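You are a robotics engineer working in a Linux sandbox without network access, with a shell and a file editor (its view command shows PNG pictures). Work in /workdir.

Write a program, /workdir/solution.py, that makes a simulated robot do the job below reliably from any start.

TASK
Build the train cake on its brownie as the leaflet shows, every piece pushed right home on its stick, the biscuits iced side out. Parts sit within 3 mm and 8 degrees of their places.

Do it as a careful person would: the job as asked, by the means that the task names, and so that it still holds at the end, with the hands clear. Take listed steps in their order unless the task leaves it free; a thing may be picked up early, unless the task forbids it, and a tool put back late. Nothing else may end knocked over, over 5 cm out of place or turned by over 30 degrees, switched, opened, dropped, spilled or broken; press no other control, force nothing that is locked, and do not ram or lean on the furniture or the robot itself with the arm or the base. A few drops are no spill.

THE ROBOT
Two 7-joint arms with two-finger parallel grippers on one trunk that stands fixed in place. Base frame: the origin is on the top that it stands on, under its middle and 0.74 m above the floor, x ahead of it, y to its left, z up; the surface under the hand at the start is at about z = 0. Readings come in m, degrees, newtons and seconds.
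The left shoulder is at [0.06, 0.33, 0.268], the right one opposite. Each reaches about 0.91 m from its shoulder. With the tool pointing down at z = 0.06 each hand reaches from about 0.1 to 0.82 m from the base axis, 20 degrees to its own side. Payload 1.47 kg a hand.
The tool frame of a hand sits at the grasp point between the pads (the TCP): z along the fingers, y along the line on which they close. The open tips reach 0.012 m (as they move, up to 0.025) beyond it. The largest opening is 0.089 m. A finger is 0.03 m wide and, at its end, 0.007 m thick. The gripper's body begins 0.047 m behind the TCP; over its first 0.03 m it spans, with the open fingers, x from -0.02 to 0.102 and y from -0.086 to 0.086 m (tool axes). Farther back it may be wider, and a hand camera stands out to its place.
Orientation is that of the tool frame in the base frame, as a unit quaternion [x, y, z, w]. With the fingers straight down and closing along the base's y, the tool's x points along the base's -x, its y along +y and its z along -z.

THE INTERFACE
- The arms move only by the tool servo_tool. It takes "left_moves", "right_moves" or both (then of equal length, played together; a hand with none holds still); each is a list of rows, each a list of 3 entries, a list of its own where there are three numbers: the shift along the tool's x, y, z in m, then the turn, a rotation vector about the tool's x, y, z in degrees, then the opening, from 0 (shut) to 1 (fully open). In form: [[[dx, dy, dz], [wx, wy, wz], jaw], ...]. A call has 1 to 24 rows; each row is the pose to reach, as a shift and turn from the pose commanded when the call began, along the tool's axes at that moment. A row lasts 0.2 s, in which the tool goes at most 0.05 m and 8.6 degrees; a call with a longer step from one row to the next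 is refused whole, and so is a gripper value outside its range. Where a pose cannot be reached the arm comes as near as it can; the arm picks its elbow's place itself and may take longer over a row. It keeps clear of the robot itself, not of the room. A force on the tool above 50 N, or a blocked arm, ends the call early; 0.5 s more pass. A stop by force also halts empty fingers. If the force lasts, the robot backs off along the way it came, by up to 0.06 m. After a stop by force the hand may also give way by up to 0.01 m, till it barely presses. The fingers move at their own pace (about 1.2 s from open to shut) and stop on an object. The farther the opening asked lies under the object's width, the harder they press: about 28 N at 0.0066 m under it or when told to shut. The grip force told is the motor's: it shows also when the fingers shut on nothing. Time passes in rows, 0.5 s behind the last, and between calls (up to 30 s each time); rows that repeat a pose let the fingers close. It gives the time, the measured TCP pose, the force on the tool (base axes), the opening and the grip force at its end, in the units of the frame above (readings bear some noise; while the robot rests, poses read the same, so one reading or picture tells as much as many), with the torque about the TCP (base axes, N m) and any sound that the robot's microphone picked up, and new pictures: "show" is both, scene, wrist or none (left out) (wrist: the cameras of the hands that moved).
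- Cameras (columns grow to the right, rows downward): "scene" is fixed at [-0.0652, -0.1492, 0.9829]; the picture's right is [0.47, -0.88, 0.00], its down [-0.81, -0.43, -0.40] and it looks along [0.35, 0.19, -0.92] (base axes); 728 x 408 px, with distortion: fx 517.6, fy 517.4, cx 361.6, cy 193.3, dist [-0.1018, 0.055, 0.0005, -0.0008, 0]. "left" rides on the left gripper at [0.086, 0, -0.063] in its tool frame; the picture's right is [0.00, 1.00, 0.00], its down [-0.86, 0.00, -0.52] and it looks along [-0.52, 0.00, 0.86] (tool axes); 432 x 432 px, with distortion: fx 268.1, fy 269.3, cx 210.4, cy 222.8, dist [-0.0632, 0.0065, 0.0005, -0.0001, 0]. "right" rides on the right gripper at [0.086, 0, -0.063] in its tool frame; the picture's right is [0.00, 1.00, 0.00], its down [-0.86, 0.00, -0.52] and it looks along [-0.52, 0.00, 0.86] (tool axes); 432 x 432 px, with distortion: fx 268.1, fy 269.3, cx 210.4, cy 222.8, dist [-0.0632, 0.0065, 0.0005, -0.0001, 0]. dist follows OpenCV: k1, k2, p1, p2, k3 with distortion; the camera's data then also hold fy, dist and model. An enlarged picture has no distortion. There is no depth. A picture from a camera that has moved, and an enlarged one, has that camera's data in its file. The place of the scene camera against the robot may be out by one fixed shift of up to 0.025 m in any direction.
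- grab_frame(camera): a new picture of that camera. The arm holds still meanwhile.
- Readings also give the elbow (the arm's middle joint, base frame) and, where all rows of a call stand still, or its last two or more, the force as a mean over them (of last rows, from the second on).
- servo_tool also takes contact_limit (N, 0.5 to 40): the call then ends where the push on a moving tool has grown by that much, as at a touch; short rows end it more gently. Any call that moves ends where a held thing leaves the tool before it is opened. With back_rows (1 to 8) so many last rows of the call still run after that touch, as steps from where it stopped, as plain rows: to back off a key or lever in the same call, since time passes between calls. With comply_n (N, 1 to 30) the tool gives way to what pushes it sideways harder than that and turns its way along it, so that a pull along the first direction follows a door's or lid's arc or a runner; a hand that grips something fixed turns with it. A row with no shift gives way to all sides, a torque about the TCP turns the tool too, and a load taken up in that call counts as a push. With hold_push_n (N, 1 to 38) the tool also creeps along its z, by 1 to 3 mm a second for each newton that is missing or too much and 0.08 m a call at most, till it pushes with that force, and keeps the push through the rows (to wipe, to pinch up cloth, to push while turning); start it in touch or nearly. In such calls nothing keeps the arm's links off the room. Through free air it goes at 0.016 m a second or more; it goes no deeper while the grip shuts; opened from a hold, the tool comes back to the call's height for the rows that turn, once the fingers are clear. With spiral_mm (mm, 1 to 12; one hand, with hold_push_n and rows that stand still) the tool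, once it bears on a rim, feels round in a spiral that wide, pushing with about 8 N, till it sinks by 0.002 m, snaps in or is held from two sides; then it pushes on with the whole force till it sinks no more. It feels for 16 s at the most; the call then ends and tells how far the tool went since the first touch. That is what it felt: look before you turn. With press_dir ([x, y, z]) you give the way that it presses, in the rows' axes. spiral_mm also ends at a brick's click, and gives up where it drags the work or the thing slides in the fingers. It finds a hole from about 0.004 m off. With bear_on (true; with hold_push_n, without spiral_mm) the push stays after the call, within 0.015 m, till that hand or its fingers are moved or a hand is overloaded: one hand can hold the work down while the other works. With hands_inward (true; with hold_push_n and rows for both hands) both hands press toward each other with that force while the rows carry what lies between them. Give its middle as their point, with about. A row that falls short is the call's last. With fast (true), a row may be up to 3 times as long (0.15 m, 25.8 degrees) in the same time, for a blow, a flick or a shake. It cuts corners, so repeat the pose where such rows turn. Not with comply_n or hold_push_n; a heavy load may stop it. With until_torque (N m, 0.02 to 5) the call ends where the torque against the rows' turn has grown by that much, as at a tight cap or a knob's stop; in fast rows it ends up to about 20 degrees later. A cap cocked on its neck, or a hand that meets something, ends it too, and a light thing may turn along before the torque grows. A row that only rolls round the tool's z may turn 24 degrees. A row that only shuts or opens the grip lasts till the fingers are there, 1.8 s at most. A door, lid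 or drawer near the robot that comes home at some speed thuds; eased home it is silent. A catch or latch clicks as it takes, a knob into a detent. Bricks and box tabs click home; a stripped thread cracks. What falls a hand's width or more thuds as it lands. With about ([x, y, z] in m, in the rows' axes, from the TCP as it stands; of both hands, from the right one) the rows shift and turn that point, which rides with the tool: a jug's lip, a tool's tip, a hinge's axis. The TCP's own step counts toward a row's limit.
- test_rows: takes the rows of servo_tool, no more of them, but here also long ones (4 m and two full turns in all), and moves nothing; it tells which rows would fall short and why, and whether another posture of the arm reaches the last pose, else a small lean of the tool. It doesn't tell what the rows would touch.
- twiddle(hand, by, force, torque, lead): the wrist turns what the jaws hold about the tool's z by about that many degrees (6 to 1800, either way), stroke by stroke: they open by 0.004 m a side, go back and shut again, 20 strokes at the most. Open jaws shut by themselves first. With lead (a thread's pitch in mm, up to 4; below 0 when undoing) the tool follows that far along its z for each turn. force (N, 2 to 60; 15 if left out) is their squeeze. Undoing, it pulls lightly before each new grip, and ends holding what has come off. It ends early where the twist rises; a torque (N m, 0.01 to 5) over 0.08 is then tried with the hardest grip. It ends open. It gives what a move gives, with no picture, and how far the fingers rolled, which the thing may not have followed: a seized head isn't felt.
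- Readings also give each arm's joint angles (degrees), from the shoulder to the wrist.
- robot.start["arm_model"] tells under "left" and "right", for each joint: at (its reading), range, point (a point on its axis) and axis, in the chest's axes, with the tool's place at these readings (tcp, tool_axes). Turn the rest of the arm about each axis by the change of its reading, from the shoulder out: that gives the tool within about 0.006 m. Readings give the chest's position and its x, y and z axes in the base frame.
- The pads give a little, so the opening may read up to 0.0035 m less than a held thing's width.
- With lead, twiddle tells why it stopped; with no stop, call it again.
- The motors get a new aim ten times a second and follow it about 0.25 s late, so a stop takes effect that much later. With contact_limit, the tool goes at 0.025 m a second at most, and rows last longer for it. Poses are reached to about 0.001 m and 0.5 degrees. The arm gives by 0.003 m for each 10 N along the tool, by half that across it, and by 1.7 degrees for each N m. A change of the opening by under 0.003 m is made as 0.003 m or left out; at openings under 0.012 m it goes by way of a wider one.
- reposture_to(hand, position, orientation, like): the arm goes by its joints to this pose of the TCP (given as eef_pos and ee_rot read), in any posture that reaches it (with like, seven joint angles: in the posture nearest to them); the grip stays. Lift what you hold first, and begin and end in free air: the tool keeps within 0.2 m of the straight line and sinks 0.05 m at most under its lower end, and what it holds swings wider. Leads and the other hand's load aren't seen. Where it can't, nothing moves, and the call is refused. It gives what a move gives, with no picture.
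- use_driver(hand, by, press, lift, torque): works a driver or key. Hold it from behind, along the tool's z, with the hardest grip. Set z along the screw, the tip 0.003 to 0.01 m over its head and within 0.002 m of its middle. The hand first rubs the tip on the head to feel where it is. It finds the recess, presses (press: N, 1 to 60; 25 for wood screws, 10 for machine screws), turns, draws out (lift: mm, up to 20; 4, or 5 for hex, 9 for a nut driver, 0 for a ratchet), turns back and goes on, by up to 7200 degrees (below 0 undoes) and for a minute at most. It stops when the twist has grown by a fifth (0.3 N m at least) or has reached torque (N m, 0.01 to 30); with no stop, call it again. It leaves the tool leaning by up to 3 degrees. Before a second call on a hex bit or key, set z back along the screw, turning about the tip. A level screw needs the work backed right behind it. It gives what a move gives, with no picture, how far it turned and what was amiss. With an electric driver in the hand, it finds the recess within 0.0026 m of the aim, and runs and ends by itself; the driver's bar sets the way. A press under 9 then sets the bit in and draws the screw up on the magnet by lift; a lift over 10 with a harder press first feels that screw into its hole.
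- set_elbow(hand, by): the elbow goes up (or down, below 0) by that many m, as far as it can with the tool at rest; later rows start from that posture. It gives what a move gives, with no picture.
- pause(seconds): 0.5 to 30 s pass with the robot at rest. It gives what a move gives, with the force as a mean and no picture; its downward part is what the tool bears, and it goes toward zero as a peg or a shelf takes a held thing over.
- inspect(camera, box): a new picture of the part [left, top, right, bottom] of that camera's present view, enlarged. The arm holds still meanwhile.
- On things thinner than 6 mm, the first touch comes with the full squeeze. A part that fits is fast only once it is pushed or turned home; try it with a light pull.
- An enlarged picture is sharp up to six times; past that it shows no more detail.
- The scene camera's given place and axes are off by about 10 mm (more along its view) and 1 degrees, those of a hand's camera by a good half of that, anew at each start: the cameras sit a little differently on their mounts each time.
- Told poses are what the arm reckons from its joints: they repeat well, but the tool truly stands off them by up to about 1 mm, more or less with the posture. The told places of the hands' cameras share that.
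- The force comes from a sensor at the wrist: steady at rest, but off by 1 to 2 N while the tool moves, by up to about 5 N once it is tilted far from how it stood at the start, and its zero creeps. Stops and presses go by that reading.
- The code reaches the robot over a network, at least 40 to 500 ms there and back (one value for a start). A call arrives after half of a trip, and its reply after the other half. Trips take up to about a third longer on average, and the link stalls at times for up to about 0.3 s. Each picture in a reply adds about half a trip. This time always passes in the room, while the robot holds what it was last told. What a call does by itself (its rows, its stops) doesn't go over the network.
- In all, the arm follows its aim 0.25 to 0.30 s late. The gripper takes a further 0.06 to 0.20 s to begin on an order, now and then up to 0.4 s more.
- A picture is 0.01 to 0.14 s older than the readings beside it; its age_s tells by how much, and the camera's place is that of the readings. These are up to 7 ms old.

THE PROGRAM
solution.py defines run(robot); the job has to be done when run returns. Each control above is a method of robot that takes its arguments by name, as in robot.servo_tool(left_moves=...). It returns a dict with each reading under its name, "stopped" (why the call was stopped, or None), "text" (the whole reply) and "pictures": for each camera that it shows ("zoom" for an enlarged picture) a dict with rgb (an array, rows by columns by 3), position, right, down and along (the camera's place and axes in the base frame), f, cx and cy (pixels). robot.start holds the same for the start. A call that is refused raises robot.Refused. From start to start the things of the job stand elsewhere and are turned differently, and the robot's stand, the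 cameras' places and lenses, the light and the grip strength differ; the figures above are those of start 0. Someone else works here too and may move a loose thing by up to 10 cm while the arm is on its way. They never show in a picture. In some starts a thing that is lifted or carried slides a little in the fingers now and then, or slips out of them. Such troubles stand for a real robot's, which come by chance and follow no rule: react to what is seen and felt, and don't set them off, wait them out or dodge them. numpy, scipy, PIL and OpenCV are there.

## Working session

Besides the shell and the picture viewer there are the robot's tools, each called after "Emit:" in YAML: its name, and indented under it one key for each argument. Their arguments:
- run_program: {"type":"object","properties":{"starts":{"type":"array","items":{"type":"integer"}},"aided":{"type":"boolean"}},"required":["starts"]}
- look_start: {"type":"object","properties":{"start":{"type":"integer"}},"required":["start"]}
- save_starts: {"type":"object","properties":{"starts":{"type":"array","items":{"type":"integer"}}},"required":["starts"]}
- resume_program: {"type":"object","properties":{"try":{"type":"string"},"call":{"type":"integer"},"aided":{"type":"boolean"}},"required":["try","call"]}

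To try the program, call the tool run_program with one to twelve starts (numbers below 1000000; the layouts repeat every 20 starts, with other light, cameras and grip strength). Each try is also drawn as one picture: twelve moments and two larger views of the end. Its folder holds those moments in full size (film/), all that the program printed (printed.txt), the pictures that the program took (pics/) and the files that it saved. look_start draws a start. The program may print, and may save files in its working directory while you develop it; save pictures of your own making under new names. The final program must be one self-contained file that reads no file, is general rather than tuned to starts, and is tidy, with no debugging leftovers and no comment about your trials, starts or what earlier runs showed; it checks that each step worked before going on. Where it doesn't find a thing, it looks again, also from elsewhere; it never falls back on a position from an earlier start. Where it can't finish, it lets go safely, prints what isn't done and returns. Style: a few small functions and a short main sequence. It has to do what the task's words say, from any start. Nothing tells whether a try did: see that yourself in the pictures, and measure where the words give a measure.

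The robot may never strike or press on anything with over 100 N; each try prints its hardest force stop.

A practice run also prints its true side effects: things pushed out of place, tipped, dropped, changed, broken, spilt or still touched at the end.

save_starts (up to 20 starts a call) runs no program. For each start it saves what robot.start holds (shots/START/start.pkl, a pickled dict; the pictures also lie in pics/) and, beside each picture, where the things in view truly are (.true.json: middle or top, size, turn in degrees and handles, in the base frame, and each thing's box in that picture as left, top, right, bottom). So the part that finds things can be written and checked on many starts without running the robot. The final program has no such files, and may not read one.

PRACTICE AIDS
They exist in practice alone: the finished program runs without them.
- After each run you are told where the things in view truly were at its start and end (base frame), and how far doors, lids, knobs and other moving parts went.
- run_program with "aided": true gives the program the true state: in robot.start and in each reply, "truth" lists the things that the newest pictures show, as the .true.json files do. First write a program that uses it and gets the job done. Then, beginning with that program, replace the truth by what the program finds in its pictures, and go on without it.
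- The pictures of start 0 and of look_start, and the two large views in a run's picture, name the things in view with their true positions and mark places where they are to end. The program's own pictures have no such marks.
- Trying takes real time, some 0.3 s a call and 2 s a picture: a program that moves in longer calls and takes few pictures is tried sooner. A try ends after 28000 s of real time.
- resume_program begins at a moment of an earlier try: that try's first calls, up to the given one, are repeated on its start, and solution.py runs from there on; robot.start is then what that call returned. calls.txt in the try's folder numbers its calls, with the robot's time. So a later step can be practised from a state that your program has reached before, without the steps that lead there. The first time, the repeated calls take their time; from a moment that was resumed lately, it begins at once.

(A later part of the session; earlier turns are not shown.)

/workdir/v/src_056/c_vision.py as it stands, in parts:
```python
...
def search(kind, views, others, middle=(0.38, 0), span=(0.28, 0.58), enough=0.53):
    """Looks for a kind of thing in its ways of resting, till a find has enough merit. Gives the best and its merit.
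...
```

View /workdir/v/m.jpg

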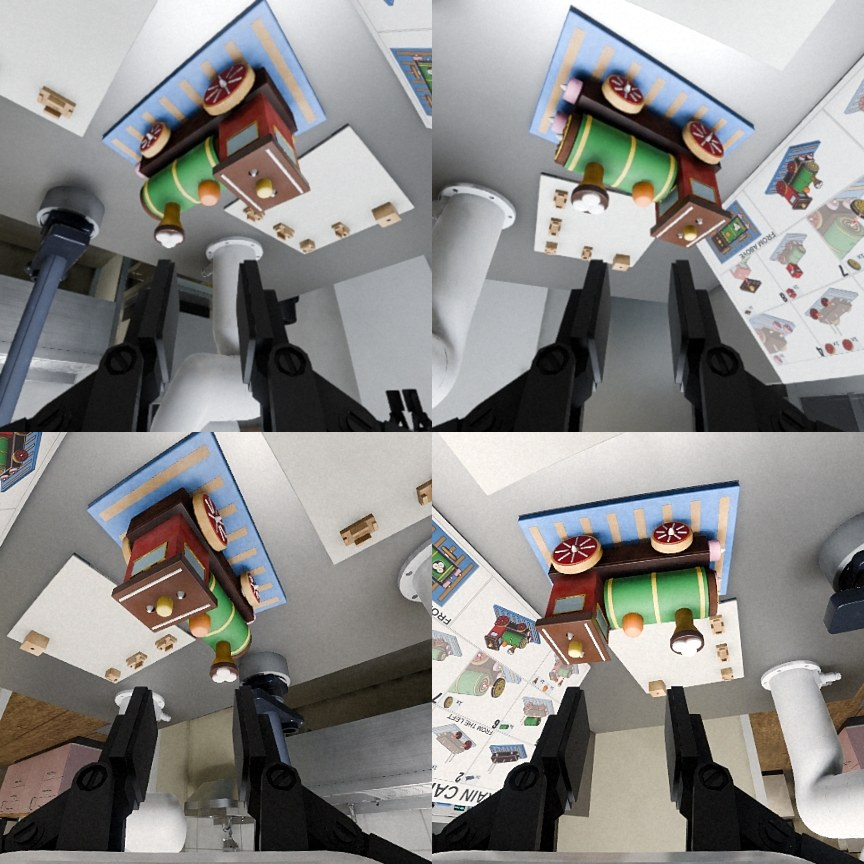

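Emit:
run_program:
  starts: [133,134,135,136,137,138,139,140,141,142,143,144]

```text
start 133: the program ran to its end; ended at 1101 s after 702 calls; force stops 0; side effects: none; picture: runs/057_start133/film.png
truly, at the start (base frame, m): brownie chassis middle [0.262, 0.024, 0.069], turned -92.0 degrees; small biscuit wheel middle [0.184, 0.183, 0.037], turned -93.0 degrees; large biscuit wheel middle [0.188, 0.268, 0.043], turned -93.0 degrees; ring sweet middle [0.191, 0.348, 0.035], turned -93.0 degrees; small biscuit wheel middle [0.207, -0.14, 0.037], turned -86.0 degrees; large biscuit wheel middle [0.212, -0.225, 0.043], turned -86.0 degrees; ring sweet middle [0.217, -0.305, 0.035], turned -86.0 degrees; swiss roll boiler middle [0.292, 0.254, 0.033], turned 91.0 degrees; chocolate biscuit middle [0.292, -0.3, 0.04], turned -86.0 degrees; cake cab middle [0.27, -0.232, 0.042], turned 81.0 degrees; chocolate roof middle [0.345, -0.188, 0.019], turned 102.0 degrees; wafer funnel middle [0.396, 0.35, 0.013], turned -102.0 degrees; gumdrop dome middle [0.328, -0.289, 0.028], turned -10.0 degrees; train cake leaflet middle [0.536, 0.04, 0.133], turned -90.0 degrees; second train cake board middle [0.292, -0.22, 0.016], turned -86.0 degrees; first train cake board middle [0.268, 0.264, 0.016], turned -93.0 degrees
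truly, at the end (base frame, m): brownie chassis middle [0.263, 0.023, 0.069], turned -92.0 degrees; small biscuit wheel middle [0.218, 0.068, 0.036], turned 178.0 degrees; large biscuit wheel middle [0.321, 0.064, 0.042], turned 178.0 degrees; ring sweet middle [0.172, 0.048, 0.037], turned -92.0 degrees; small biscuit wheel middle [0.214, -0.018, 0.036], turned -2.0 degrees; large biscuit wheel middle [0.318, -0.022, 0.042], turned -2.0 degrees; ring sweet middle [0.17, 0.006, 0.038], turned -92.0 degrees; swiss roll boiler middle [0.23, 0.025, 0.081], turned -93.0 degrees; chocolate biscuit middle [0.181, 0.027, 0.082], turned -93.0 degrees; cake cab middle [0.323, 0.021, 0.09], turned 88.0 degrees; chocolate roof middle [0.323, 0.021, 0.135], turned 88.0 degrees; wafer funnel middle [0.211, 0.026, 0.117], turned 112.0 degrees; gumdrop dome middle [0.264, 0.024, 0.107], turned 145.0 degrees

start 134: the program ran to its end; ended at 1197 s after 694 calls; force stops 0; side effects: none; picture: runs/057_start134/film.png
truly, at the start (base frame, m): brownie chassis middle [0.27, 0.025, 0.069], turned -90.0 degrees; small biscuit wheel middle [0.199, 0.185, 0.037], turned -94.0 degrees; large biscuit wheel middle [0.204, 0.269, 0.043], turned -94.0 degrees; ring sweet middle [0.209, 0.349, 0.035], turned -94.0 degrees; small biscuit wheel middle [0.199, -0.134, 0.037], turned -91.0 degrees; large biscuit wheel middle [0.198, -0.219, 0.043], turned -91.0 degrees; ring sweet middle [0.197, -0.299, 0.035], turned -91.0 degrees; swiss roll boiler middle [0.362, 0.151, 0.033], turned 84.0 degrees; chocolate biscuit middle [0.272, -0.3, 0.04], turned -91.0 degrees; cake cab middle [0.36, -0.176, 0.042], turned -88.0 degrees; chocolate roof middle [0.26,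 -0.117, 0.019], turned 95.0 degrees; wafer funnel middle [0.276, 0.265, 0.019], turned 172.0 degrees; gumdrop dome middle [0.388, -0.215, 0.019], turned 1.0 degrees; train cake leaflet middle [0.547, -0.004, 0.133], turned -89.0 degrees; second train cake board middle [0.278, -0.22, 0.016], turned -91.0 degrees; first train cake board middle [0.284, 0.264, 0.016], turned -94.0 degrees
truly, at the end (base frame, m): brownie chassis middle [0.271, 0.023, 0.069], turned -90.0 degrees; small biscuit wheel middle [0.223, 0.066, 0.036], turned -180.0 degrees; large biscuit wheel middle [0.327, 0.067, 0.042], turned -180.0 degrees; ring sweet middle [0.179, 0.044, 0.038], turned 90.0 degrees; small biscuit wheel middle [0.224, -0.02, 0.036], turned 1.0 degrees; large biscuit wheel middle [0.328, -0.019, 0.042], turned 0.0 degrees; ring sweet middle [0.179, 0.002, 0.037], turned -90.0 degrees; swiss roll boiler middle [0.238, 0.023, 0.081], turned -89.0 degrees; chocolate biscuit middle [0.19, 0.022, 0.082], turned -89.0 degrees; cake cab middle [0.331, 0.023, 0.09], turned -89.0 degrees; chocolate roof middle [0.33, 0.024, 0.135], turned 91.0 degrees; wafer funnel middle [0.22, 0.023, 0.117], turned -62.0 degrees; gumdrop dome middle [0.273, 0.023, 0.107], turned -78.0 degrees

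start 135: the program ran to its end; ended at 1068 s after 711 calls; force stops 0; side effects: none; picture: runs/057_start135/film.png
truly, at the start (base frame, m): brownie chassis middle [0.255, 0.093, 0.069], turned -88.0 degrees; small biscuit wheel middle [0.195, 0.23, 0.037], turned -90.0 degrees; large biscuit wheel middle [0.195, 0.315, 0.043], turned -90.0 degrees; ring sweet middle [0.195, 0.395, 0.035], turned -90.0 degrees; small biscuit wheel middle [0.201, -0.087, 0.037], turned -86.0 degrees; large biscuit wheel middle [0.207, -0.172, 0.043], turned -86.0 degrees; ring sweet middle [0.213, -0.252, 0.035], turned -86.0 degrees; swiss roll boiler middle [0.286, 0.311, 0.033], turned -88.0 degrees; chocolate biscuit middle [0.288, -0.247, 0.04], turned -86.0 degrees; cake cab middle [0.279, -0.053, 0.042], turned 126.0 degrees; chocolate roof middle [0.382, -0.184, 0.019], turned 24.0 degrees; wafer funnel middle [0.28, 0.379, 0.019], turned 77.0 degrees; gumdrop dome middle [0.272, -0.195, 0.028], turned 82.0 degrees; train cake leaflet middle [0.535, 0.093, 0.133], turned -93.0 degrees; first train cake board middle [0.275, 0.315, 0.016], turned -90.0 degrees; second train cake board middle [0.287, -0.166, 0.016], turned -86.0 degrees
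truly, at the end (base frame, m): brownie chassis middle [0.256, 0.093, 0.069], turned -88.0 degrees; small biscuit wheel middle [0.207, 0.135, 0.036], turned -178.0 degrees; large biscuit wheel middle [0.311, 0.138, 0.042], turned -179.0 degrees; ring sweet middle [0.164, 0.112, 0.037], turned 92.0 degrees; small biscuit wheel middle [0.21, 0.049, 0.036], turned 2.0 degrees; large biscuit wheel middle [0.314, 0.052, 0.042], turned 2.0 degrees; ring sweet middle [0.165, 0.07, 0.038], turned 92.0 degrees; swiss roll boiler middle [0.222, 0.092, 0.081], turned -88.0 degrees; chocolate biscuit middle [0.174, 0.09, 0.082], turned -88.0 degrees; cake cab middle [0.315, 0.095, 0.09], turned 91.0 degrees; chocolate roof middle [0.316, 0.095, 0.135], turned -90.0 degrees; wafer funnel middle [0.204, 0.092, 0.117], turned -22.0 degrees; gumdrop dome middle [0.257, 0.094, 0.107], turned -50.0 degrees; first train cake board middle [0.275, 0.315, 0.016], turned -90.0 degrees

start 136: the program ran to its end; ended at 1199 s after 775 calls; force stops 0; side effects: tc cab broken; picture: runs/057_start136/film.png
truly, at the start (base frame, m): brownie chassis middle [0.271, -0.018, 0.069], turned -86.0 degrees; small biscuit wheel middle [0.209, 0.131, 0.037], turned -85.0 degrees; large biscuit wheel middle [0.202, 0.215, 0.043], turned -85.0 degrees; ring sweet middle [0.195, 0.295, 0.035], turned -85.0 degrees; small biscuit wheel middle [0.202, -0.177, 0.037], turned -96.0 degrees; large biscuit wheel middle [0.193, -0.262, 0.043], turned -96.0 degrees; ring sweet middle [0.184, -0.341, 0.035], turned -96.0 degrees; swiss roll boiler middle [0.367, 0.144, 0.033], turned -9.0 degrees; chocolate biscuit middle [0.259, -0.349, 0.04], turned -96.0 degrees; cake cab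 middle [0.351, -0.171, 0.042], turned 79.0 degrees; chocolate roof middle [0.337, -0.283, 0.019], turned -6.0 degrees; wafer funnel middle [0.289, 0.239, 0.019], turned -115.0 degrees; gumdrop dome middle [0.264, -0.196, 0.028], turned -62.0 degrees; train cake leaflet middle [0.532, -0.041, 0.133], turned -94.0 degrees; first train cake board middle [0.282, 0.222, 0.016], turned -85.0 degrees; second train cake board middle [0.272, -0.27, 0.016], turned -96.0 degrees
truly, at the end (base frame, m): brownie chassis middle [0.273, -0.019, 0.069], turned -86.0 degrees; small biscuit wheel middle [0.223, 0.022, 0.036], turned -176.0 degrees; large biscuit wheel middle [0.327, 0.028, 0.042], turned -176.0 degrees; ring sweet middle [0.179, -0.003, 0.037], turned -86.0 degrees; small biscuit wheel middle [0.228, -0.065, 0.036], turned 4.0 degrees; large biscuit wheel middle [0.332, -0.058, 0.042], turned 4.0 degrees; ring sweet middle [0.183, -0.045, 0.037], turned 94.0 degrees; swiss roll boiler middle [0.239, -0.021, 0.081], turned -86.0 degrees; chocolate biscuit middle [0.191, -0.024, 0.082], turned -86.0 degrees; cake cab middle [0.333, -0.015, 0.09], turned 94.0 degrees; chocolate roof middle [0.332, -0.014, 0.135], turned -86.0 degrees; wafer funnel middle [0.221, -0.022, 0.117], turned -12.0 degrees; gumdrop dome middle [0.274, -0.018, 0.107], turned 59.0 degrees

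start 137: the program ran to its end; ended at 1377 s after 777 calls; force stops 0; side effects: none; picture: runs/057_start137/film.png
truly, at the start (base frame, m): brownie chassis middle [0.313, -0.026, 0.069], turned -85.0 degrees; small biscuit wheel middle [0.229, 0.132, 0.037], turned -91.0 degrees; large biscuit wheel middle [0.231, 0.217, 0.043], turned -91.0 degrees; ring sweet middle [0.232, 0.297, 0.035], turned -91.0 degrees; small biscuit wheel middle [0.223, -0.2, 0.037], turned -81.0 degrees; large biscuit wheel middle [0.235, -0.284, 0.043], turned -81.0 degrees; ring sweet middle [0.247, -0.363, 0.035], turned -81.0 degrees; swiss roll boiler middle [0.315, 0.229, 0.033], turned -102.0 degrees; chocolate biscuit middle [0.321, -0.352, 0.04], turned -81.0 degrees; cake cab middle [0.41, -0.161, 0.042], turned 171.0 degrees; chocolate roof middle [0.326, -0.27, 0.019], turned 17.0 degrees; wafer funnel middle [0.418, 0.152, 0.017], turned 96.0 degrees; gumdrop dome middle [0.49, -0.299, 0.011], turned 156.0 degrees; train cake leaflet middle [0.587, -0.049, 0.133], turned -85.0 degrees; second train cake board middle [0.314, -0.272, 0.016], turned -81.0 degrees; first train cake board middle [0.311, 0.216, 0.016], turned -91.0 degrees
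truly, at the end (base frame, m): brownie chassis middle [0.314, -0.028, 0.069], turned -86.0 degrees; small biscuit wheel middle [0.264, 0.012, 0.036], turned -176.0 degrees; large biscuit wheel middle [0.368, 0.02, 0.042], turned -176.0 degrees; ring sweet middle [0.221, -0.014, 0.037], turned -86.0 degrees; small biscuit wheel middle [0.27, -0.074, 0.036], turned 4.0 degrees; large biscuit wheel middle [0.374, -0.066, 0.042], turned 4.0 degrees; ring sweet middle [0.224, -0.055, 0.037], turned 94.0 degrees; swiss roll boiler middle [0.282, -0.03, 0.081], turned -87.0 degrees; chocolate biscuit middle [0.233, -0.033, 0.082], turned -87.0 degrees; cake cab middle [0.374, -0.023, 0.09], turned -86.0 degrees; chocolate roof middle [0.373, -0.023, 0.135], turned 94.0 degrees; wafer funnel middle [0.263, -0.031, 0.117], turned -43.0 degrees; gumdrop dome middle [0.317, -0.027, 0.107], turned 108.0 degrees

start 138: the program ran to its end; ended at 1296 s after 713 calls; force stops 0; side effects: none; picture: runs/057_start138/film.png
truly, at the start (base frame, m): brownie chassis middle [0.335, -0.12, 0.069], turned -86.0 degrees; small biscuit wheel middle [0.245, 0.03, 0.037], turned -90.0 degrees; large biscuit wheel middle [0.245, 0.115, 0.043], turned -90.0 degrees; ring sweet middle [0.245, 0.195, 0.035], turned -90.0 degrees; small biscuit wheel middle [0.25, -0.281, 0.037], turned -86.0 degrees; large biscuit wheel middle [0.257, -0.365, 0.043], turned -86.0 degrees; ring sweet middle [0.263, -0.445, 0.035], turned -86.0 degrees; swiss roll boiler middle [0.391, 0.087, 0.033], turned -109.0 degrees; chocolate biscuit middle [0.337, -0.44, 0.04], turned -86.0 degrees; cake cab middle [0.318, -0.327, 0.042], turned -89.0 degrees; chocolate roof middle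 [0.405, -0.316, 0.019], turned -67.0 degrees; wafer funnel middle [0.294, 0.216, 0.019], turned 3.0 degrees; gumdrop dome middle [0.405, -0.387, 0.028], turned 155.0 degrees; train cake leaflet middle [0.585, -0.148, 0.133], turned -91.0 degrees; first train cake board middle [0.325, 0.115, 0.016], turned -90.0 degrees; second train cake board middle [0.336, -0.36, 0.016], turned -86.0 degrees
truly, at the end (base frame, m): brownie chassis middle [0.337, -0.121, 0.069], turned -86.0 degrees; small biscuit wheel middle [0.287, -0.081, 0.036], turned -176.0 degrees; large biscuit wheel middle [0.391, -0.075, 0.042], turned -176.0 degrees; ring sweet middle [0.244, -0.106, 0.038], turned -86.0 degrees; small biscuit wheel middle [0.293, -0.167, 0.036], turned 4.0 degrees; large biscuit wheel middle [0.396, -0.161, 0.042], turned 4.0 degrees; ring sweet middle [0.247, -0.148, 0.037], turned -86.0 degrees; swiss roll boiler middle [0.304, -0.123, 0.081], turned -86.0 degrees; chocolate biscuit middle [0.255, -0.126, 0.082], turned -86.0 degrees; cake cab middle [0.397, -0.117, 0.09], turned 94.0 degrees; chocolate roof middle [0.397, -0.118, 0.135], turned -86.0 degrees; wafer funnel middle [0.285, -0.125, 0.117], turned -142.0 degrees; gumdrop dome middle [0.338, -0.121, 0.107], turned -104.0 degrees; second train cake board middle [0.336, -0.36, 0.016], turned -86.0 degrees

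start 139: the program ran to its end; ended at 1235 s after 720 calls; force stops 0; side effects: none; picture: runs/057_start139/film.png
truly, at the start (base frame, m): brownie chassis middle [0.325, 0.026, 0.069], turned -92.0 degrees; small biscuit wheel middle [0.25, 0.178, 0.037], turned -80.0 degrees; small biscuit wheel middle [0.243, -0.127, 0.037], turned -89.0 degrees; large biscuit wheel middle [0.245, -0.212, 0.043], turned -89.0 degrees; ring sweet middle [0.246, -0.292, 0.035], turned -89.0 degrees; swiss roll boiler middle [0.339, 0.219, 0.033], turned 144.0 degrees; chocolate biscuit middle [0.321, -0.29, 0.04], turned -89.0 degrees; cake cab middle [0.301, -0.144, 0.042], turned 93.0 degrees; chocolate roof middle [0.39, -0.214, 0.019], turned 1.0 degrees; wafer funnel middle [0.44, 0.292, 0.013], turned -84.0 degrees; gumdrop dome middle [0.328, -0.229, 0.028], turned 2.0 degrees; train cake leaflet middle [0.572, -0.01, 0.133], turned -89.0 degrees; first train cake board middle [0.315, 0.275, 0.016], turned -80.0 degrees; second train cake board middle [0.325, -0.21, 0.016], turned -89.0 degrees
truly, at the end (base frame, m): brownie chassis middle [0.328, 0.025, 0.069], turned -93.0 degrees; small biscuit wheel middle [0.283, 0.07, 0.036], turned 177.0 degrees; large biscuit wheel middle [0.387, 0.067, 0.042], turned 178.0 degrees; ring sweet middle [0.237, 0.05, 0.037], turned 87.0 degrees; small biscuit wheel middle [0.279, -0.016, 0.036], turned -3.0 degrees; large biscuit wheel middle [0.383, -0.02, 0.042], turned -3.0 degrees; ring sweet middle [0.236, 0.008, 0.038], turned 87.0 degrees; swiss roll boiler middle [0.295, 0.027, 0.081], turned -92.0 degrees; chocolate biscuit middle [0.246, 0.029, 0.082], turned -92.0 degrees; cake cab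 middle [0.388, 0.023, 0.09], turned 87.0 degrees; chocolate roof middle [0.388, 0.023, 0.135], turned 87.0 degrees; wafer funnel middle [0.276, 0.027, 0.117], turned -91.0 degrees; gumdrop dome middle [0.329, 0.025, 0.107], turned -118.0 degrees

start 140: the program ran to its end; ended at 1074 s after 705 calls; force stops 0; side effects: none; picture: runs/057_start140/film.png
truly, at the start (base frame, m): brownie chassis middle [0.253, 0.019, 0.069], turned -89.0 degrees; small biscuit wheel middle [0.208, 0.186, 0.037], turned -94.0 degrees; large biscuit wheel middle [0.214, 0.27, 0.043], turned -94.0 degrees; ring sweet middle [0.219, 0.35, 0.035], turned -94.0 degrees; small biscuit wheel middle [0.195, -0.133, 0.037], turned -92.0 degrees; large biscuit wheel middle [0.192, -0.218, 0.043], turned -92.0 degrees; swiss roll boiler middle [0.277, 0.355, 0.033], turned -10.0 degrees; chocolate biscuit middle [0.264, -0.301, 0.04], turned -92.0 degrees; cake cab middle [0.313, -0.115, 0.042], turned 125.0 degrees; chocolate roof middle [0.377, -0.226, 0.019], turned 58.0 degrees; wafer funnel middle [0.26, 0.228, 0.019], turned 11.0 degrees; gumdrop dome middle [0.375, -0.309, 0.028], turned 13.0 degrees; train cake leaflet middle [0.539, -0.007, 0.133], turned -90.0 degrees; second train cake board middle [0.272, -0.221, 0.016], turned -92.0 degrees; first train cake board middle [0.293, 0.265, 0.016], turned -94.0 degrees
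truly, at the end (base frame, m): brownie chassis middle [0.255, 0.021, 0.069], turned -90.0 degrees; small biscuit wheel middle [0.207, 0.063, 0.036], turned -180.0 degrees; large biscuit wheel middle [0.311, 0.064, 0.042], turned -180.0 degrees; ring sweet middle [0.163, 0.041, 0.037], turned -90.0 degrees; small biscuit wheel middle [0.208, -0.023, 0.036], turned 0.0 degrees; large biscuit wheel middle [0.312, -0.022, 0.042], turned 0.0 degrees; ring sweet middle [0.163, -0.001, 0.037], turned -90.0 degrees; swiss roll boiler middle [0.221, 0.02, 0.081], turned -90.0 degrees; chocolate biscuit middle [0.172, 0.02, 0.082], turned -90.0 degrees; cake cab middle [0.315, 0.021, 0.09], turned 90.0 degrees; chocolate roof middle [0.315, 0.021, 0.135], turned 90.0 degrees; wafer funnel middle [0.203, 0.02, 0.117], turned -120.0 degrees; gumdrop dome middle [0.256, 0.021, 0.107], turned -134.0 degrees

start 141: the program ran to its end; ended at 1160 s after 770 calls; force stops 0; side effects: none; picture: runs/057_start141/film.png
truly, at the start (base frame, m): brownie chassis middle [0.313, -0.066, 0.069], turned -90.0 degrees; small biscuit wheel middle [0.267, 0.082, 0.037], turned -83.0 degrees; large biscuit wheel middle [0.258, 0.166, 0.043], turned -83.0 degrees; ring sweet middle [0.249, 0.246, 0.035], turned -83.0 degrees; small biscuit wheel middle [0.245, -0.23, 0.037], turned -90.0 degrees; large biscuit wheel middle [0.245, -0.315, 0.043], turned -90.0 degrees; ring sweet middle [0.245, -0.395, 0.035], turned -90.0 degrees; swiss roll boiler middle [0.382, 0.102, 0.033], turned 150.0 degrees; chocolate biscuit middle [0.32, -0.395, 0.04], turned -90.0 degrees; cake cab middle [0.311, -0.203, 0.042], turned 61.0 degrees; chocolate roof middle [0.438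, -0.268, 0.019], turned 67.0 degrees; wafer funnel middle [0.358, 0.229, 0.019], turned -117.0 degrees; gumdrop dome middle [0.292, -0.27, 0.028], turned -39.0 degrees; train cake leaflet middle [0.598, 0.017, 0.133], turned -88.0 degrees; first train cake board middle [0.337, 0.175, 0.016], turned -83.0 degrees; second train cake board middle [0.325, -0.315, 0.016], turned -90.0 degrees
truly, at the end (base frame, m): brownie chassis middle [0.315, -0.066, 0.069], turned -91.0 degrees; small biscuit wheel middle [0.269, -0.022, 0.036], turned 179.0 degrees; large biscuit wheel middle [0.373, -0.023, 0.042], turned 179.0 degrees; ring sweet middle [0.224, -0.043, 0.037], turned -91.0 degrees; small biscuit wheel middle [0.267, -0.108, 0.036], turned -1.0 degrees; large biscuit wheel middle [0.371, -0.11, 0.042], turned -1.0 degrees; ring sweet middle [0.223, -0.085, 0.038], turned 89.0 degrees; swiss roll boiler middle [0.282, -0.065, 0.081], turned -91.0 degrees; chocolate biscuit middle [0.233, -0.064, 0.082], turned -91.0 degrees; cake cab middle [0.375, -0.066, 0.09], turned 89.0 degrees; chocolate roof middle [0.375, -0.066, 0.135], turned 92.0 degrees; wafer funnel middle [0.264, -0.064, 0.117], turned -52.0 degrees; gumdrop dome middle [0.317, -0.065, 0.107], turned -146.0 degrees

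start 142: the program ran to its end; ended at 1238 s after 745 calls; force stops 0; side effects: none; picture: runs/057_start142/film.png
truly, at the start (base frame, m): brownie chassis middle [0.304, -0.028, 0.069], turned -88.0 degrees; small biscuit wheel middle [0.245, 0.13, 0.037], turned -90.0 degrees; large biscuit wheel middle [0.245, 0.215, 0.043], turned -90.0 degrees; ring sweet middle [0.245, 0.295, 0.035], turned -90.0 degrees; small biscuit wheel middle [0.245, -0.18, 0.037], turned -90.0 degrees; large biscuit wheel middle [0.245, -0.265, 0.043], turned -90.0 degrees; ring sweet middle [0.245, -0.345, 0.035], turned -90.0 degrees; swiss roll boiler middle [0.433, 0.141, 0.033], turned 83.0 degrees; chocolate biscuit middle [0.32, -0.345, 0.04], turned -90.0 degrees; cake cab middle [0.328, -0.163, 0.042], turned 100.0 degrees; chocolate roof middle [0.424, -0.193, 0.019], turned 36.0 degrees; wafer funnel middle [0.317, 0.319, 0.019], turned -14.0 degrees; gumdrop dome middle [0.302, -0.29, 0.028], turned 112.0 degrees; second train cake board middle [0.325, -0.265, 0.016], turned -90.0 degrees; train cake leaflet middle [0.605, -0.025, 0.133], turned -90.0 degrees; first train cake board middle [0.325, 0.215, 0.016], turned -90.0 degrees
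truly, at the end (base frame, m): brownie chassis middle [0.306, -0.031, 0.069], turned -88.0 degrees; small biscuit wheel middle [0.258, 0.011, 0.036], turned -178.0 degrees; large biscuit wheel middle [0.362, 0.015, 0.042], turned -178.0 degrees; ring sweet middle [0.214, -0.013, 0.037], turned -88.0 degrees; small biscuit wheel middle [0.261, -0.075, 0.036], turned 2.0 degrees; large biscuit wheel middle [0.364, -0.072, 0.042], turned 2.0 degrees; ring sweet middle [0.215, -0.055, 0.037], turned -88.0 degrees; swiss roll boiler middle [0.273, -0.032, 0.081], turned -88.0 degrees; chocolate biscuit middle [0.224, -0.033, 0.082], turned -88.0 degrees; cake cab middle [0.366, -0.029, 0.09], turned 92.0 degrees; chocolate roof middle [0.366, -0.029, 0.135], turned 92.0 degrees; wafer funnel middle [0.254, -0.032, 0.117], turned -58.0 degrees; gumdrop dome middle [0.307, -0.03, 0.107], turned -160.0 degrees

start 143: the program ran to its end; ended at 1041 s after 730 calls; force stops 0; side effects: none; picture: runs/057_start143/film.png
truly, at the start (base frame, m): brownie chassis middle [0.235, 0.028, 0.069], turned 96.0 degrees; small biscuit wheel middle [0.245, 0.18, 0.037], turned -90.0 degrees; large biscuit wheel middle [0.245, 0.265, 0.043], turned -90.0 degrees; ring sweet middle [0.245, 0.345, 0.035], turned -90.0 degrees; small biscuit wheel middle [0.248, -0.15, 0.037], turned -85.0 degrees; large biscuit wheel middle [0.255, -0.235, 0.043], turned -85.0 degrees; ring sweet middle [0.261, -0.315, 0.035], turned -85.0 degrees; swiss roll boiler middle [0.34, 0.162, 0.033], turned -93.0 degrees; chocolate biscuit middle [0.336, -0.309, 0.04], turned -85.0 degrees; cake cab middle [0.339, -0.116, 0.042], turned 77.0 degrees; chocolate roof middle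 [0.354, -0.232, 0.019], turned 24.0 degrees; wafer funnel middle [0.295, 0.304, 0.019], turned 40.0 degrees; gumdrop dome middle [0.432, -0.275, 0.028], turned -1.0 degrees; second train cake board middle [0.335, -0.229, 0.016], turned -85.0 degrees; train cake leaflet middle [0.601, 0.039, 0.133], turned -92.0 degrees; first train cake board middle [0.325, 0.265, 0.016], turned -90.0 degrees
truly, at the end (base frame, m): brownie chassis middle [0.232, 0.028, 0.069], turned 96.0 degrees; small biscuit wheel middle [0.274, 0.076, 0.036], turned -174.0 degrees; large biscuit wheel middle [0.171, 0.064, 0.042], turned -174.0 degrees; ring sweet middle [0.326, 0.017, 0.037], turned -84.0 degrees; small biscuit wheel middle [0.284, -0.01, 0.036], turned 6.0 degrees; large biscuit wheel middle [0.18, -0.021, 0.042], turned 6.0 degrees; ring sweet middle [0.321, 0.059, 0.037], turned -84.0 degrees; swiss roll boiler middle [0.265, 0.031, 0.081], turned 97.0 degrees; chocolate biscuit middle [0.313, 0.037, 0.082], turned 97.0 degrees; cake cab middle [0.173, 0.021, 0.09], turned 96.0 degrees; chocolate roof middle [0.173, 0.021, 0.135], turned 96.0 degrees; wafer funnel middle [0.284, 0.034, 0.117], turned -162.0 degrees; gumdrop dome middle [0.231, 0.028, 0.107], turned -68.0 degrees

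start 144: the program ran to its end; ended at 1115 s after 750 calls; force stops 0; side effects: none; picture: runs/057_start144/film.png
truly, at the start (base frame, m): brownie chassis middle [0.304, -0.015, 0.069], turned -89.0 degrees; small biscuit wheel middle [0.251, 0.134, 0.037], turned -74.0 degrees; large biscuit wheel middle [0.227, 0.216, 0.043], turned -74.0 degrees; ring sweet middle [0.205, 0.293, 0.035], turned -74.0 degrees; small biscuit wheel middle [0.24, -0.177, 0.037], turned -91.0 degrees; large biscuit wheel middle [0.239, -0.262, 0.043], turned -91.0 degrees; ring sweet middle [0.238, -0.342, 0.035], turned -91.0 degrees; swiss roll boiler middle [0.403, 0.246, 0.033], turned 10.0 degrees; chocolate biscuit middle [0.313, -0.343, 0.04], turned -91.0 degrees; cake cab middle [0.344, -0.156, 0.042], turned -37.0 degrees; chocolate roof middle [0.414, -0.277, 0.019], turned 102.0 degrees; wafer funnel middle [0.346, 0.17, 0.019], turned -107.0 degrees; gumdrop dome middle [0.323, -0.29, 0.028], turned 79.0 degrees; train cake leaflet middle [0.587, -0.074, 0.133], turned -92.0 degrees; second train cake board middle [0.319, -0.263, 0.016], turned -91.0 degrees; first train cake board middle [0.304, 0.238, 0.016], turned -74.0 degrees
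truly, at the end (base frame, m): brownie chassis middle [0.305, -0.016, 0.069], turned -89.0 degrees; small biscuit wheel middle [0.257, 0.026, 0.036], turned -179.0 degrees; large biscuit wheel middle [0.361, 0.028, 0.042], turned -179.0 degrees; ring sweet middle [0.213, 0.003, 0.037], turned -89.0 degrees; small biscuit wheel middle [0.258, -0.06, 0.036], turned 1.0 degrees; large biscuit wheel middle [0.362, -0.058, 0.042], turned 1.0 degrees; ring sweet middle [0.214, -0.039, 0.037], turned 91.0 degrees; swiss roll boiler middle [0.272, -0.017, 0.081], turned -88.0 degrees; chocolate biscuit middle [0.223, -0.018, 0.082], turned -88.0 degrees; cake cab middle [0.365, -0.016, 0.09], turned 91.0 degrees; chocolate roof middle [0.365, -0.015, 0.135], turned -89.0 degrees; wafer funnel middle [0.254, -0.018, 0.117], turned -54.0 degrees; gumdrop dome middle [0.306, -0.016, 0.107], turned -43.0 degrees
```

```bash
cd /workdir; grep -H "TROUBLE\|touched\|Traceback" runs/057_start*/log.txt | cut -c1-150; cat runs/057_start*/printed.txt; sed -n '/===== cab/,/===== roof/p' runs/057_start136/log.txt | grep -v "(d[0-9]" | cut -c1-170
```

```text
runs/057_start135/log.txt:1510 TROUBLE stopped in row 1 (right hand): the held thing left the tool; the commanded pose is now the measured one
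runs/057_start141/log.txt:1227 TROUBLE the boiler has been moved
runs/057_start141/log.txt:1791 TROUBLE the arm fell short
1426 ===== cab 680.40 753.70
1442       flips 0.70 0.51 0.56
1442   recheck cab 0.70 @[350.0 -170.6 42.2] d<[0.1 0.2 -1.3] [1.3 -0.7 1.4]>
1442   confirm brownie 0.81 @[270.3 -19.6 69.6] d<[-1.6 -1.2 -0.2] [0.2 -0.2 1.3]>
1442   confirm cab 0.66 @[349.6 -171.5 41.5] d<[-0.6 -1.1 -0.7] [-0.4 0.3 0.1]>
1442   confirm roof 0.63 @[337.5 -283.4 18.3] d<[2.0 -1.3 -0.4] [-1.4 1.4 0.6]>
1442   confirm gumdrop 0.47 @[262.2 -195.6 29.2] d<[-1.5 -0.7 0.1] [0.1 0.3 0.0]>
1443 plan right 0.68 grasp 0.00 strain [0.1 0.2] crowd [0.0 0.3] checks 6 <[349.9 -170.8 75.8] az 80 lean 0 to -115> <[332.0 -14.7 134.6] az 93 lean 0 to -64>
1446   confirm cab 0.98 @[349.5 -170.5 42.7] d<[-0.6 -0.2 0.5] [-0.3 0.1 -0.2]>
1448   confirm cab 0.91 @[349.3 -170.4 43.0] d<[-0.8 -0.1 0.8] [-0.4 0.1 -0.3]>
1461   grip 45.50 39.6/11.0 46.1/1.1 46.4/1.1 46.4/1.5 46.1/1.7
1472   grip 44.60 44.9/1.6 44.9/2.2 44.9/1.8 44.9/2.2
1476   in hand 0.92 1 @[-1.1 -1.4 33.5] d<[-0.4 -1.2 0.7] [-0.3 -0.3 -1.0]> 1.30
1476 no plan 1 2
1477 plan right 1.74 grasp 0 strain [0.2] crowd [1.5] checks 2 <[333.3 -13.9 131.3] az 92 lean 1 to -88>
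1483   confirm brownie 0.67 @[271.5 -18.4 69.1] d<[-0.4 0.4 -0.6] [0.5 -0.1 1.2]>
1486   in hand 0.93 1 @[-1.2 -1.4 33.5] d<[-0.0 -0.1 -0.0] [0.2 0.1 0.2]> 1.40
1487   base 0.71 @[271.3 -18.3 69.1] d<[-0.5 0.0 -0.6] [0.1 -0.2 1.2]> [71.4 71.5]
1491   in hand 0.91 1 @[-0.3 -1.6 33.3] d<[1.0 -0.2 -0.2] [0.1 0.3 -0.1]> 1.70
1492   base 0.75 @[271.6 -18.8 68.9] d<[0.2 -0.1 -0.2] [0.4 0.0 0.2]> [74.8 73.1]
1496     out 83.40 push 0.00 side [-0.3 -0.2 -0.0] g 1.90 [-0.2 0.8 -0.1]
1498     out 80.40 push 0.10 side [0.1 -0.1 -0.0] g 1.90 [0.6 0.7 -0.1]
1500     out 77.40 push 0.00 side [-0.2 -0.4 -0.0] g 1.30 [0.2 0.6 0.2]
1503     out 74.40 push 0.00 side [-0.5 -0.3 -0.0] g 1.70 [0.1 0.8 0.3]
1507     out 54.40 push 0.20 side [-0.5 -0.2 -0.0] g 1.60 [0.1 0.2 -0.2]
1510     out 34.40 push 0.40 side [-0.3 -0.5 -0.0] g 1.30 [-0.3 -0.3 0.4]
1513     out 14.40 push 0.00 side [0.3 -0.4 -0.0] g 1.80 [-0.4 -0.1 -0.1]
1516     out 6.80 push 3.51 side [-0.9 -0.4 -0.0] g 2.50 [-0.3 0.4 1.4]
1516   felt to 6.80
1521   base 0.76 @[271.4 -19.3 68.8] d<[-0.3 0.0 -0.1] [0.4 0.1 -0.2]> [76.2]
1522   seated cab 0.76 5 <[0.9 -1.6 -6.3] [1.5 -0.4 0.1]>
1522 ===== roof 680.40 830.90
```

```bash
cd /workdir && cat > t53.py <<'EOF'
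import glob,re,sys
import numpy as np
rows={}
for f in sorted(glob.glob('runs/05[0235-9]_start*/log.txt')+glob.glob('runs/06*_start*/log.txt')):
    step=''
    for l in open(f):
        t=l[5:].strip()
        if t.startswith('====='): step=' '.join(t.split()[1:-2])
        if t.startswith('grip') and step in('cab','boiler','dome','funnel'):
            w=t.split();ask=float(w[1]);r=np.array([[float(x) for x in p.split('/')] for p in w[2:]])
            rows.setdefault((step,ask),[]).append((f[5:-8],r))
for k in sorted(rows):
    R=rows[k];w=np.array([r[-4:,0].mean() for _,r in R]);g=np.array([r[-4:,1].mean() for _,r in R])
    print(k,len(R),'short of ask',np.percentile(w-k[1],[0,10,50,90,100]).round(1),'force',np.percentile(g,[0,10,50,90,100]).round(1))
    for n,r in R:
        if k[0] in('cab','boiler') and (len(r)>4 or r[:,1].max()>4.5): print('     ',n,' '.join('%.1f/%.1f'%tuple(x) for x in r))
EOF
python t53.py; grep -n "" runs/057_start136/calls.txt | sed -n '560,590p' | cut -c1-220
```

```text
('boiler', 46.3) 7 short of ask [0.4 0.7 1.1 1.3 1.3] force [1.5 1.9 2.8 3.  3.1]
('boiler', 47.2) 70 short of ask [-1.7  0.5  0.9  1.2  1.8] force [1.3 1.9 2.4 3.2 4.2]
      056_start122 49.7/6.8 48.0/2.5 48.0/2.2 48.0/1.7 48.0/2.0
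('cab', 44.6) 5 short of ask [-0.1  0.1  0.3  0.7  0.7] force [1.6 1.8 2.  2.3 2.6]
('cab', 45.5) 68 short of ask [-1.6 -0.4  0.7  1.1  1.3] force [1.4 1.9 2.6 3.4 5.4]
      050_start67 44.1/4.0 44.1/4.7 44.1/4.8 44.1/4.3
      050_start76 45.9/1.9 46.5/2.2 46.5/2.1 46.5/2.3 46.5/2.8
      050_start83 46.4/3.7 50.0/8.0 51.2/0.2 46.4/3.2 46.4/2.7 46.4/2.3 46.4/2.7
      052_start96 44.4/5.1 44.4/4.8 44.4/4.9 44.4/5.1
      053_start105 51.6/0.8 45.1/2.4 45.1/2.1 45.1/1.7 45.1/2.0
      055_start102 44.2/5.3 44.2/4.8 44.2/4.9 44.2/4.6
      055_start107 43.9/5.3 43.9/5.5 43.9/5.1 43.9/5.8
      055_start116 46.8/2.0 45.2/0.1 46.0/1.3 46.0/2.1 46.0/1.9 45.6/1.3
      056_start122 45.1/4.2 46.1/2.0 46.1/1.7 46.1/2.1 46.1/1.6
      056_start127 46.4/2.1 48.0/0.1 46.0/1.6 46.0/1.5 46.0/2.0 46.0/1.2
      056_start128 46.4/1.6 48.8/1.9 46.1/1.6 46.1/2.4 46.1/1.6 46.1/0.9
      056_start132 47.5/3.3 45.1/2.4 45.1/2.3 45.1/2.5 45.1/2.3
      057_start133 46.7/3.8 45.9/1.8 45.9/2.0 45.9/2.0 45.9/2.2
      057_start136 39.6/11.0 46.1/1.1 46.4/1.1 46.4/1.5 46.1/1.7
      057_start140 46.0/5.0 46.3/3.4 46.0/2.6 46.0/2.5
('dome', 19.0) 71 short of ask [2.1 2.3 2.6 3.  3.1] force [4.4 5.  6.5 8.5 9.8]
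('funnel', 15.5) 6 short of ask [1.7 1.8 2.1 2.2 2.2] force [3.6 3.7 6.8 7.3 7.5]
('funnel', 29.0) 77 short of ask [1.7 1.8 2.2 2.3 2.4] force [2.8 3.3 4.2 5.5 6.8]
560:560 870.5 s test_rows
561:561 875.3 s servo_tool
562:562 875.5 s inspect
563:563 876.9 s servo_tool
564:564 877.1 s inspect
565:565 877.4 s inspect
566:566 880.4 s servo_tool
567:567 880.6 s inspect
568:568 880.9 s inspect
569:569 882.6 s servo_tool
570:570 883.8 s pause
571:571 885.0 s servo_tool
572:572 886.4 s servo_tool
573:573 887.7 s servo_tool
574:574 889.0 s servo_tool
575:575 890.3 s servo_tool
576:576 891.6 s servo_tool
577:577 892.9 s servo_tool
578:578 894.2 s servo_tool
579:579 895.8 s servo_tool
580:580 897.9 s servo_tool
581:581 898.1 s inspect
582:582 898.5 s inspect
583:583 898.8 s test_rows
584:584 903.9 s servo_tool
585:585 904.1 s grab_frame
586:586 904.4 s inspect
587:587 904.7 s test_rows
588:588 910.2 s servo_tool
589:589 911.7 s servo_tool
590:590 911.9 s grab_frame
```

```bash
cd /workdir && cat x_grip.py | head -60; ls -d runs/036* runs/039* runs/04[0-79]* | tr '\n' ' '; echo; grep -h "grip" runs/049_start*/log.txt | cut -c6-110 | head -14
```

```text
def run(robot):
    import random
    scene = Scene(robot)
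    scene.survey([BOILER, CAB, LARGE, LARGE])
    rnd = random.Random(1)
    def sample(arm):
        return '%.1f/%.1f' % (arm.get('opening') * 1e3, arm.get('grasp_force'))
    def trial(arm, piece, width):
        home = arm.aim
        for k in range(5):
            arm.set_jaw(width + 11 * MM)
            arm.move(pose([0, 0, rnd.uniform(0, 1.5) * MM]) @ home @ shift(rnd.uniform(-1.5, 1.5), rnd.uniform(-1, 1), 0))
            t = arm.read['time']; arm.set_jaw(width - UNDER[piece.kind] * MM); out = ['%.1fs %s' % (arm.read['time'] - t, sample(arm))]
            for _ in range(5):
                arm.rest(); out.append(sample(arm))
            note('EXP', piece.kind.name, arm.side, *out)
        arm.set_jaw(width + 11 * MM)
        raise Trouble('next')
    global grip
    grip = trial
    UNDER = {CAB: 6.5, BOILER: 6.8}
    for kind in (CAB, BOILER):
        piece = next(t for t in scene.loose if t.kind is kind)
        scene.locate(piece)
        if plan := choose(scene, taking(scene, piece)):
            piece.T = plan.places[0]
            with contextlib.suppress(Trouble):
                take(scene, plan.arm, piece, plan.grasp)
runs/036_start37 runs/036_start46 runs/036_start48 runs/036_start54 runs/039_start60 runs/040_start48 runs/041_start46 runs/042_start67 runs/043_start60 runs/044_start51 runs/045_start60 runs/046_start60 runs/047_start54 runs/049_start48 runs/049_start54 runs/049_start58 runs/049_start60 runs/049_start67 runs/049_start70 runs/049_start72 runs/049_start73 runs/049_start75 runs/049_start76 
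```

```bash
cd /workdir && cat > t54.py <<'EOF'
import glob,re,sys
import numpy as np
for name in ('cab','boiler'):
  out=[]
  for f in sorted(glob.glob('runs/048_start*/log.txt')+glob.glob('runs/05[0235-9]_start*/log.txt')+glob.glob('runs/06*_start*/log.txt')):
    step='';cur=None
    for l in open(f):
        t=l[5:].strip()
        if t.startswith('====='): step=' '.join(t.split()[1:-2])
        if step!=name: continue
        if t.startswith('grip'):
            w=t.split();r=np.array([[float(x) for x in p.split('/')] for p in w[2:]])
            cur=dict(f=f[5:-8],ask=float(w[1]),w=r[-4:,0].mean(),g=r[-4:,1].mean(),dz=[],gs=[],tr='');out.append(cur)
        if cur and t.startswith('in hand'):
            m=re.search(r'd<\[([^\]]*)\] \[([^\]]*)\]> (\S+)',t);cur['dz'].append(float(m[1].split()[2]));cur['gs'].append(float(m[3]))
        if cur and t.startswith('TROUBLE'): cur['tr']+=t[8:70]
  print(name)
  for c in sorted(out,key=lambda c:c['g']):
    if (c['dz'] or c['tr']) and (c['tr'] or sum(c['dz'])>(2.5 if name=='cab' else 7) or c['g']<1.95): print('  ',c['f'],c['ask'],'%.1f %.1f'%(c['w'],c['g']),c['dz'],c['gs'],c['tr'])
EOF
python t54.py
```

```text
cab
   048_start67 46.7 47.4 1.1 [1.8, 7.2, 1.9, -1.4] [1.5, 0.9, 1.3, 0.0] the cab is not to be seen in the fingersthe cab is not to be seenthe cab is not to be seenthe cab is not to be seenthe cab is not to be seenthe cab is not to be seenthe cab is not to be seen
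   048_start75 46.7 47.1 1.4 [0.5, -0.3, -0.3] [1.7, 1.2, 1.3] 
   048_start70 46.7 47.2 1.6 [2.8, 7.0, -2.9] [1.4, 1.1, 0.0] the cab is not to be seen in the fingersthe cab is not to be seenthe cab is not to be seenthe cab is not to be seenthe cab is not to be seenthe cab is not to be seenthe cab is not to be seen
   055_start116 44.6 44.5 1.7 [0.5, -0.1, -0.0] [0.8, 1.6, 1.8] 
   048_start60 46.7 47.4 1.7 [0.9, -0.1, -0.0] [0.8, 1.0, 1.0] 
   048_start73 46.7 47.3 1.7 [-0.1, 0.2, -0.3] [1.5, 1.0, 1.5] 
   048_start78 46.7 47.6 1.8 [-0.3, 0.3, -0.1] [0.6, 1.3, 1.6] 
   052_start93 45.5 46.4 1.8 [-0.3, 0.5, -0.0] [1.5, 1.5, 1.3] 
   056_start122 45.5 46.1 1.9 [0.2, 0.1, 0.1] [1.7, 1.5, 1.4] 
   048_start58 46.7 47.6 1.9 [0.3, 0.2, -0.1] [1.8, 1.4, 1.4] 
   050_start84 45.5 46.4 1.9 [-0.1, 2.7, -0.2] [1.1, 1.7, 2.1] 
   053_start91 45.5 45.9 1.9 [-0.1, -0.1, -0.1] [1.6, 2.3, 1.1] 
   048_start80 46.7 47.3 1.9 [0.4, -0.0, -0.1] [2.0, 1.6, 1.6] 
   050_start86 45.5 46.4 1.9 [0.1, 0.2, -0.4] [2.1, 1.7, 1.2] 
   055_start108 45.5 46.5 2.0 [-0.1, 3.8, 0.2] [1.9, 2.1, 1.8] 
   057_start143 45.5 46.0 2.2 [-0.0, 3.8, 0.3] [2.1, 2.3, 2.2] 
   055_start118 45.5 46.4 2.3 [-0.1, 6.9, -0.1, -0.2] [1.9, 1.9, 2.0, 1.8] 
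   057_start144 45.5 46.4 2.4 [0.0, 7.9, 0.1, -0.0] [2.2, 1.8, 1.8, 1.0] 
   056_start126 45.5 46.4 2.7 [-0.5, 6.8, -0.0, 0.1] [2.0, 2.2, 2.0, 2.1] 
   055_start113 45.5 46.4 3.1 [0.8, 2.6, 0.1] [2.5, 2.3, 2.5] 
   052_start98 45.5 46.7 3.3 [2.6, 6.6, 1.1, -0.3] [2.8, 2.9, 3.6, 3.2] 
boiler
   057_start143 46.3 46.7 1.5 [4.0, 0.5, -0.2] [1.2, 1.2, 1.2] 
   048_start75 48.2 48.9 1.7 [0.8, 0.5, 0.4] [0.8, 0.9, 0.9] 
   048_start73 48.2 49.0 1.7 [9.9, 1.2, -0.3] [1.6, 1.3, 1.4] 
   048_start70 47.0 47.5 1.9 [1.2, 1.4, 1.7] [2.1, 2.0, 1.5] 
   048_start78 48.2 49.5 1.9 [2.6, 3.6, -0.0] [1.8, 1.6, 1.6] 
   055_start117 47.2 48.3 1.9 [3.2, 4.2, -0.3] [2.2, 1.9, 1.8] 
   057_start141 47.2 48.0 1.9 [2.4, 0.6, -0.2] [2.0, 1.9, 1.6] 
   050_start70 47.2 48.1 1.9 [1.5, 8.1, 0.0, -0.3] [1.4, 1.8, 1.5, 1.4] 
   048_start76 48.2 48.9 2.0 [6.2] [1.9] stopped in row 7 (left hand): the held thing left the tool; th
   052_start97 47.2 48.1 2.0 [6.2, 2.7, -0.5] [1.7, 1.8, 1.7] 
   048_start67 48.2 48.6 2.0 [11.5, 0.2, -0.3] [1.1, 1.5, 1.7] 
   056_start122 47.2 48.0 2.1 [6.2, 5.6, -0.2] [2.4, 1.3, 2.3] 
   056_start129 47.2 48.2 2.1 [5.6, 5.7, -0.2] [1.3, 1.9, 1.2] 
   056_start121 47.2 49.0 2.2 [11.1, 0.2, -0.0] [1.6, 1.7, 2.0] 
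   055_start119 47.2 48.3 2.2 [3.6, 4.7, -0.1] [2.0, 2.2, 2.6] 
   048_start72 48.2 48.8 2.3 [4.0, 2.8, 0.3] [1.6, 1.4, 2.0] 
   053_start91 47.2 48.1 2.4 [9.0, 0.5, -0.0] [1.6, 1.8, 2.2] 
   053_start105 47.2 48.1 2.4 [2.0, 6.9, 1.4, -0.2] [1.9, 2.8, 2.2, 2.7] 
   050_start83 46.3 47.6 2.5 [5.0, 2.6, -0.3] [1.8, 1.6, 2.0] 
   050_start76 47.2 48.3 2.6 [2.5, 5.2, 0.6, -0.4] [2.5, 2.1, 1.8, 2.1] 
   052_start99 47.2 48.0 2.6 [2.0, 5.5, 0.1, 0.1] [1.9, 2.4, 2.8, 1.9] 
   052_start100 47.2 48.2 2.6 [1.1, 4.8, 1.6] [2.2, 2.3, 2.1] 
   052_start101 47.2 48.7 2.6 [-8.4, 2.4] [0.1, 0.0] the boiler is not to be seen in the fingersthe boiler has been moved
   056_start131 47.2 48.3 2.7 [2.2, 3.9, 2.3] [2.0, 2.3, 2.5] 
   052_start92 47.2 48.3 2.9 [2.7, 5.2, 0.1] [1.6, 2.1, 2.5] 
   053_start104 47.2 48.4 3.0 [5.7, 6.5, -0.2, -0.1] [2.7, 2.5, 1.8, 1.8] 
   053_start106 47.2 48.1 3.1 [] [] stopped in row 7 (right hand): the held thing left the tool; t
```

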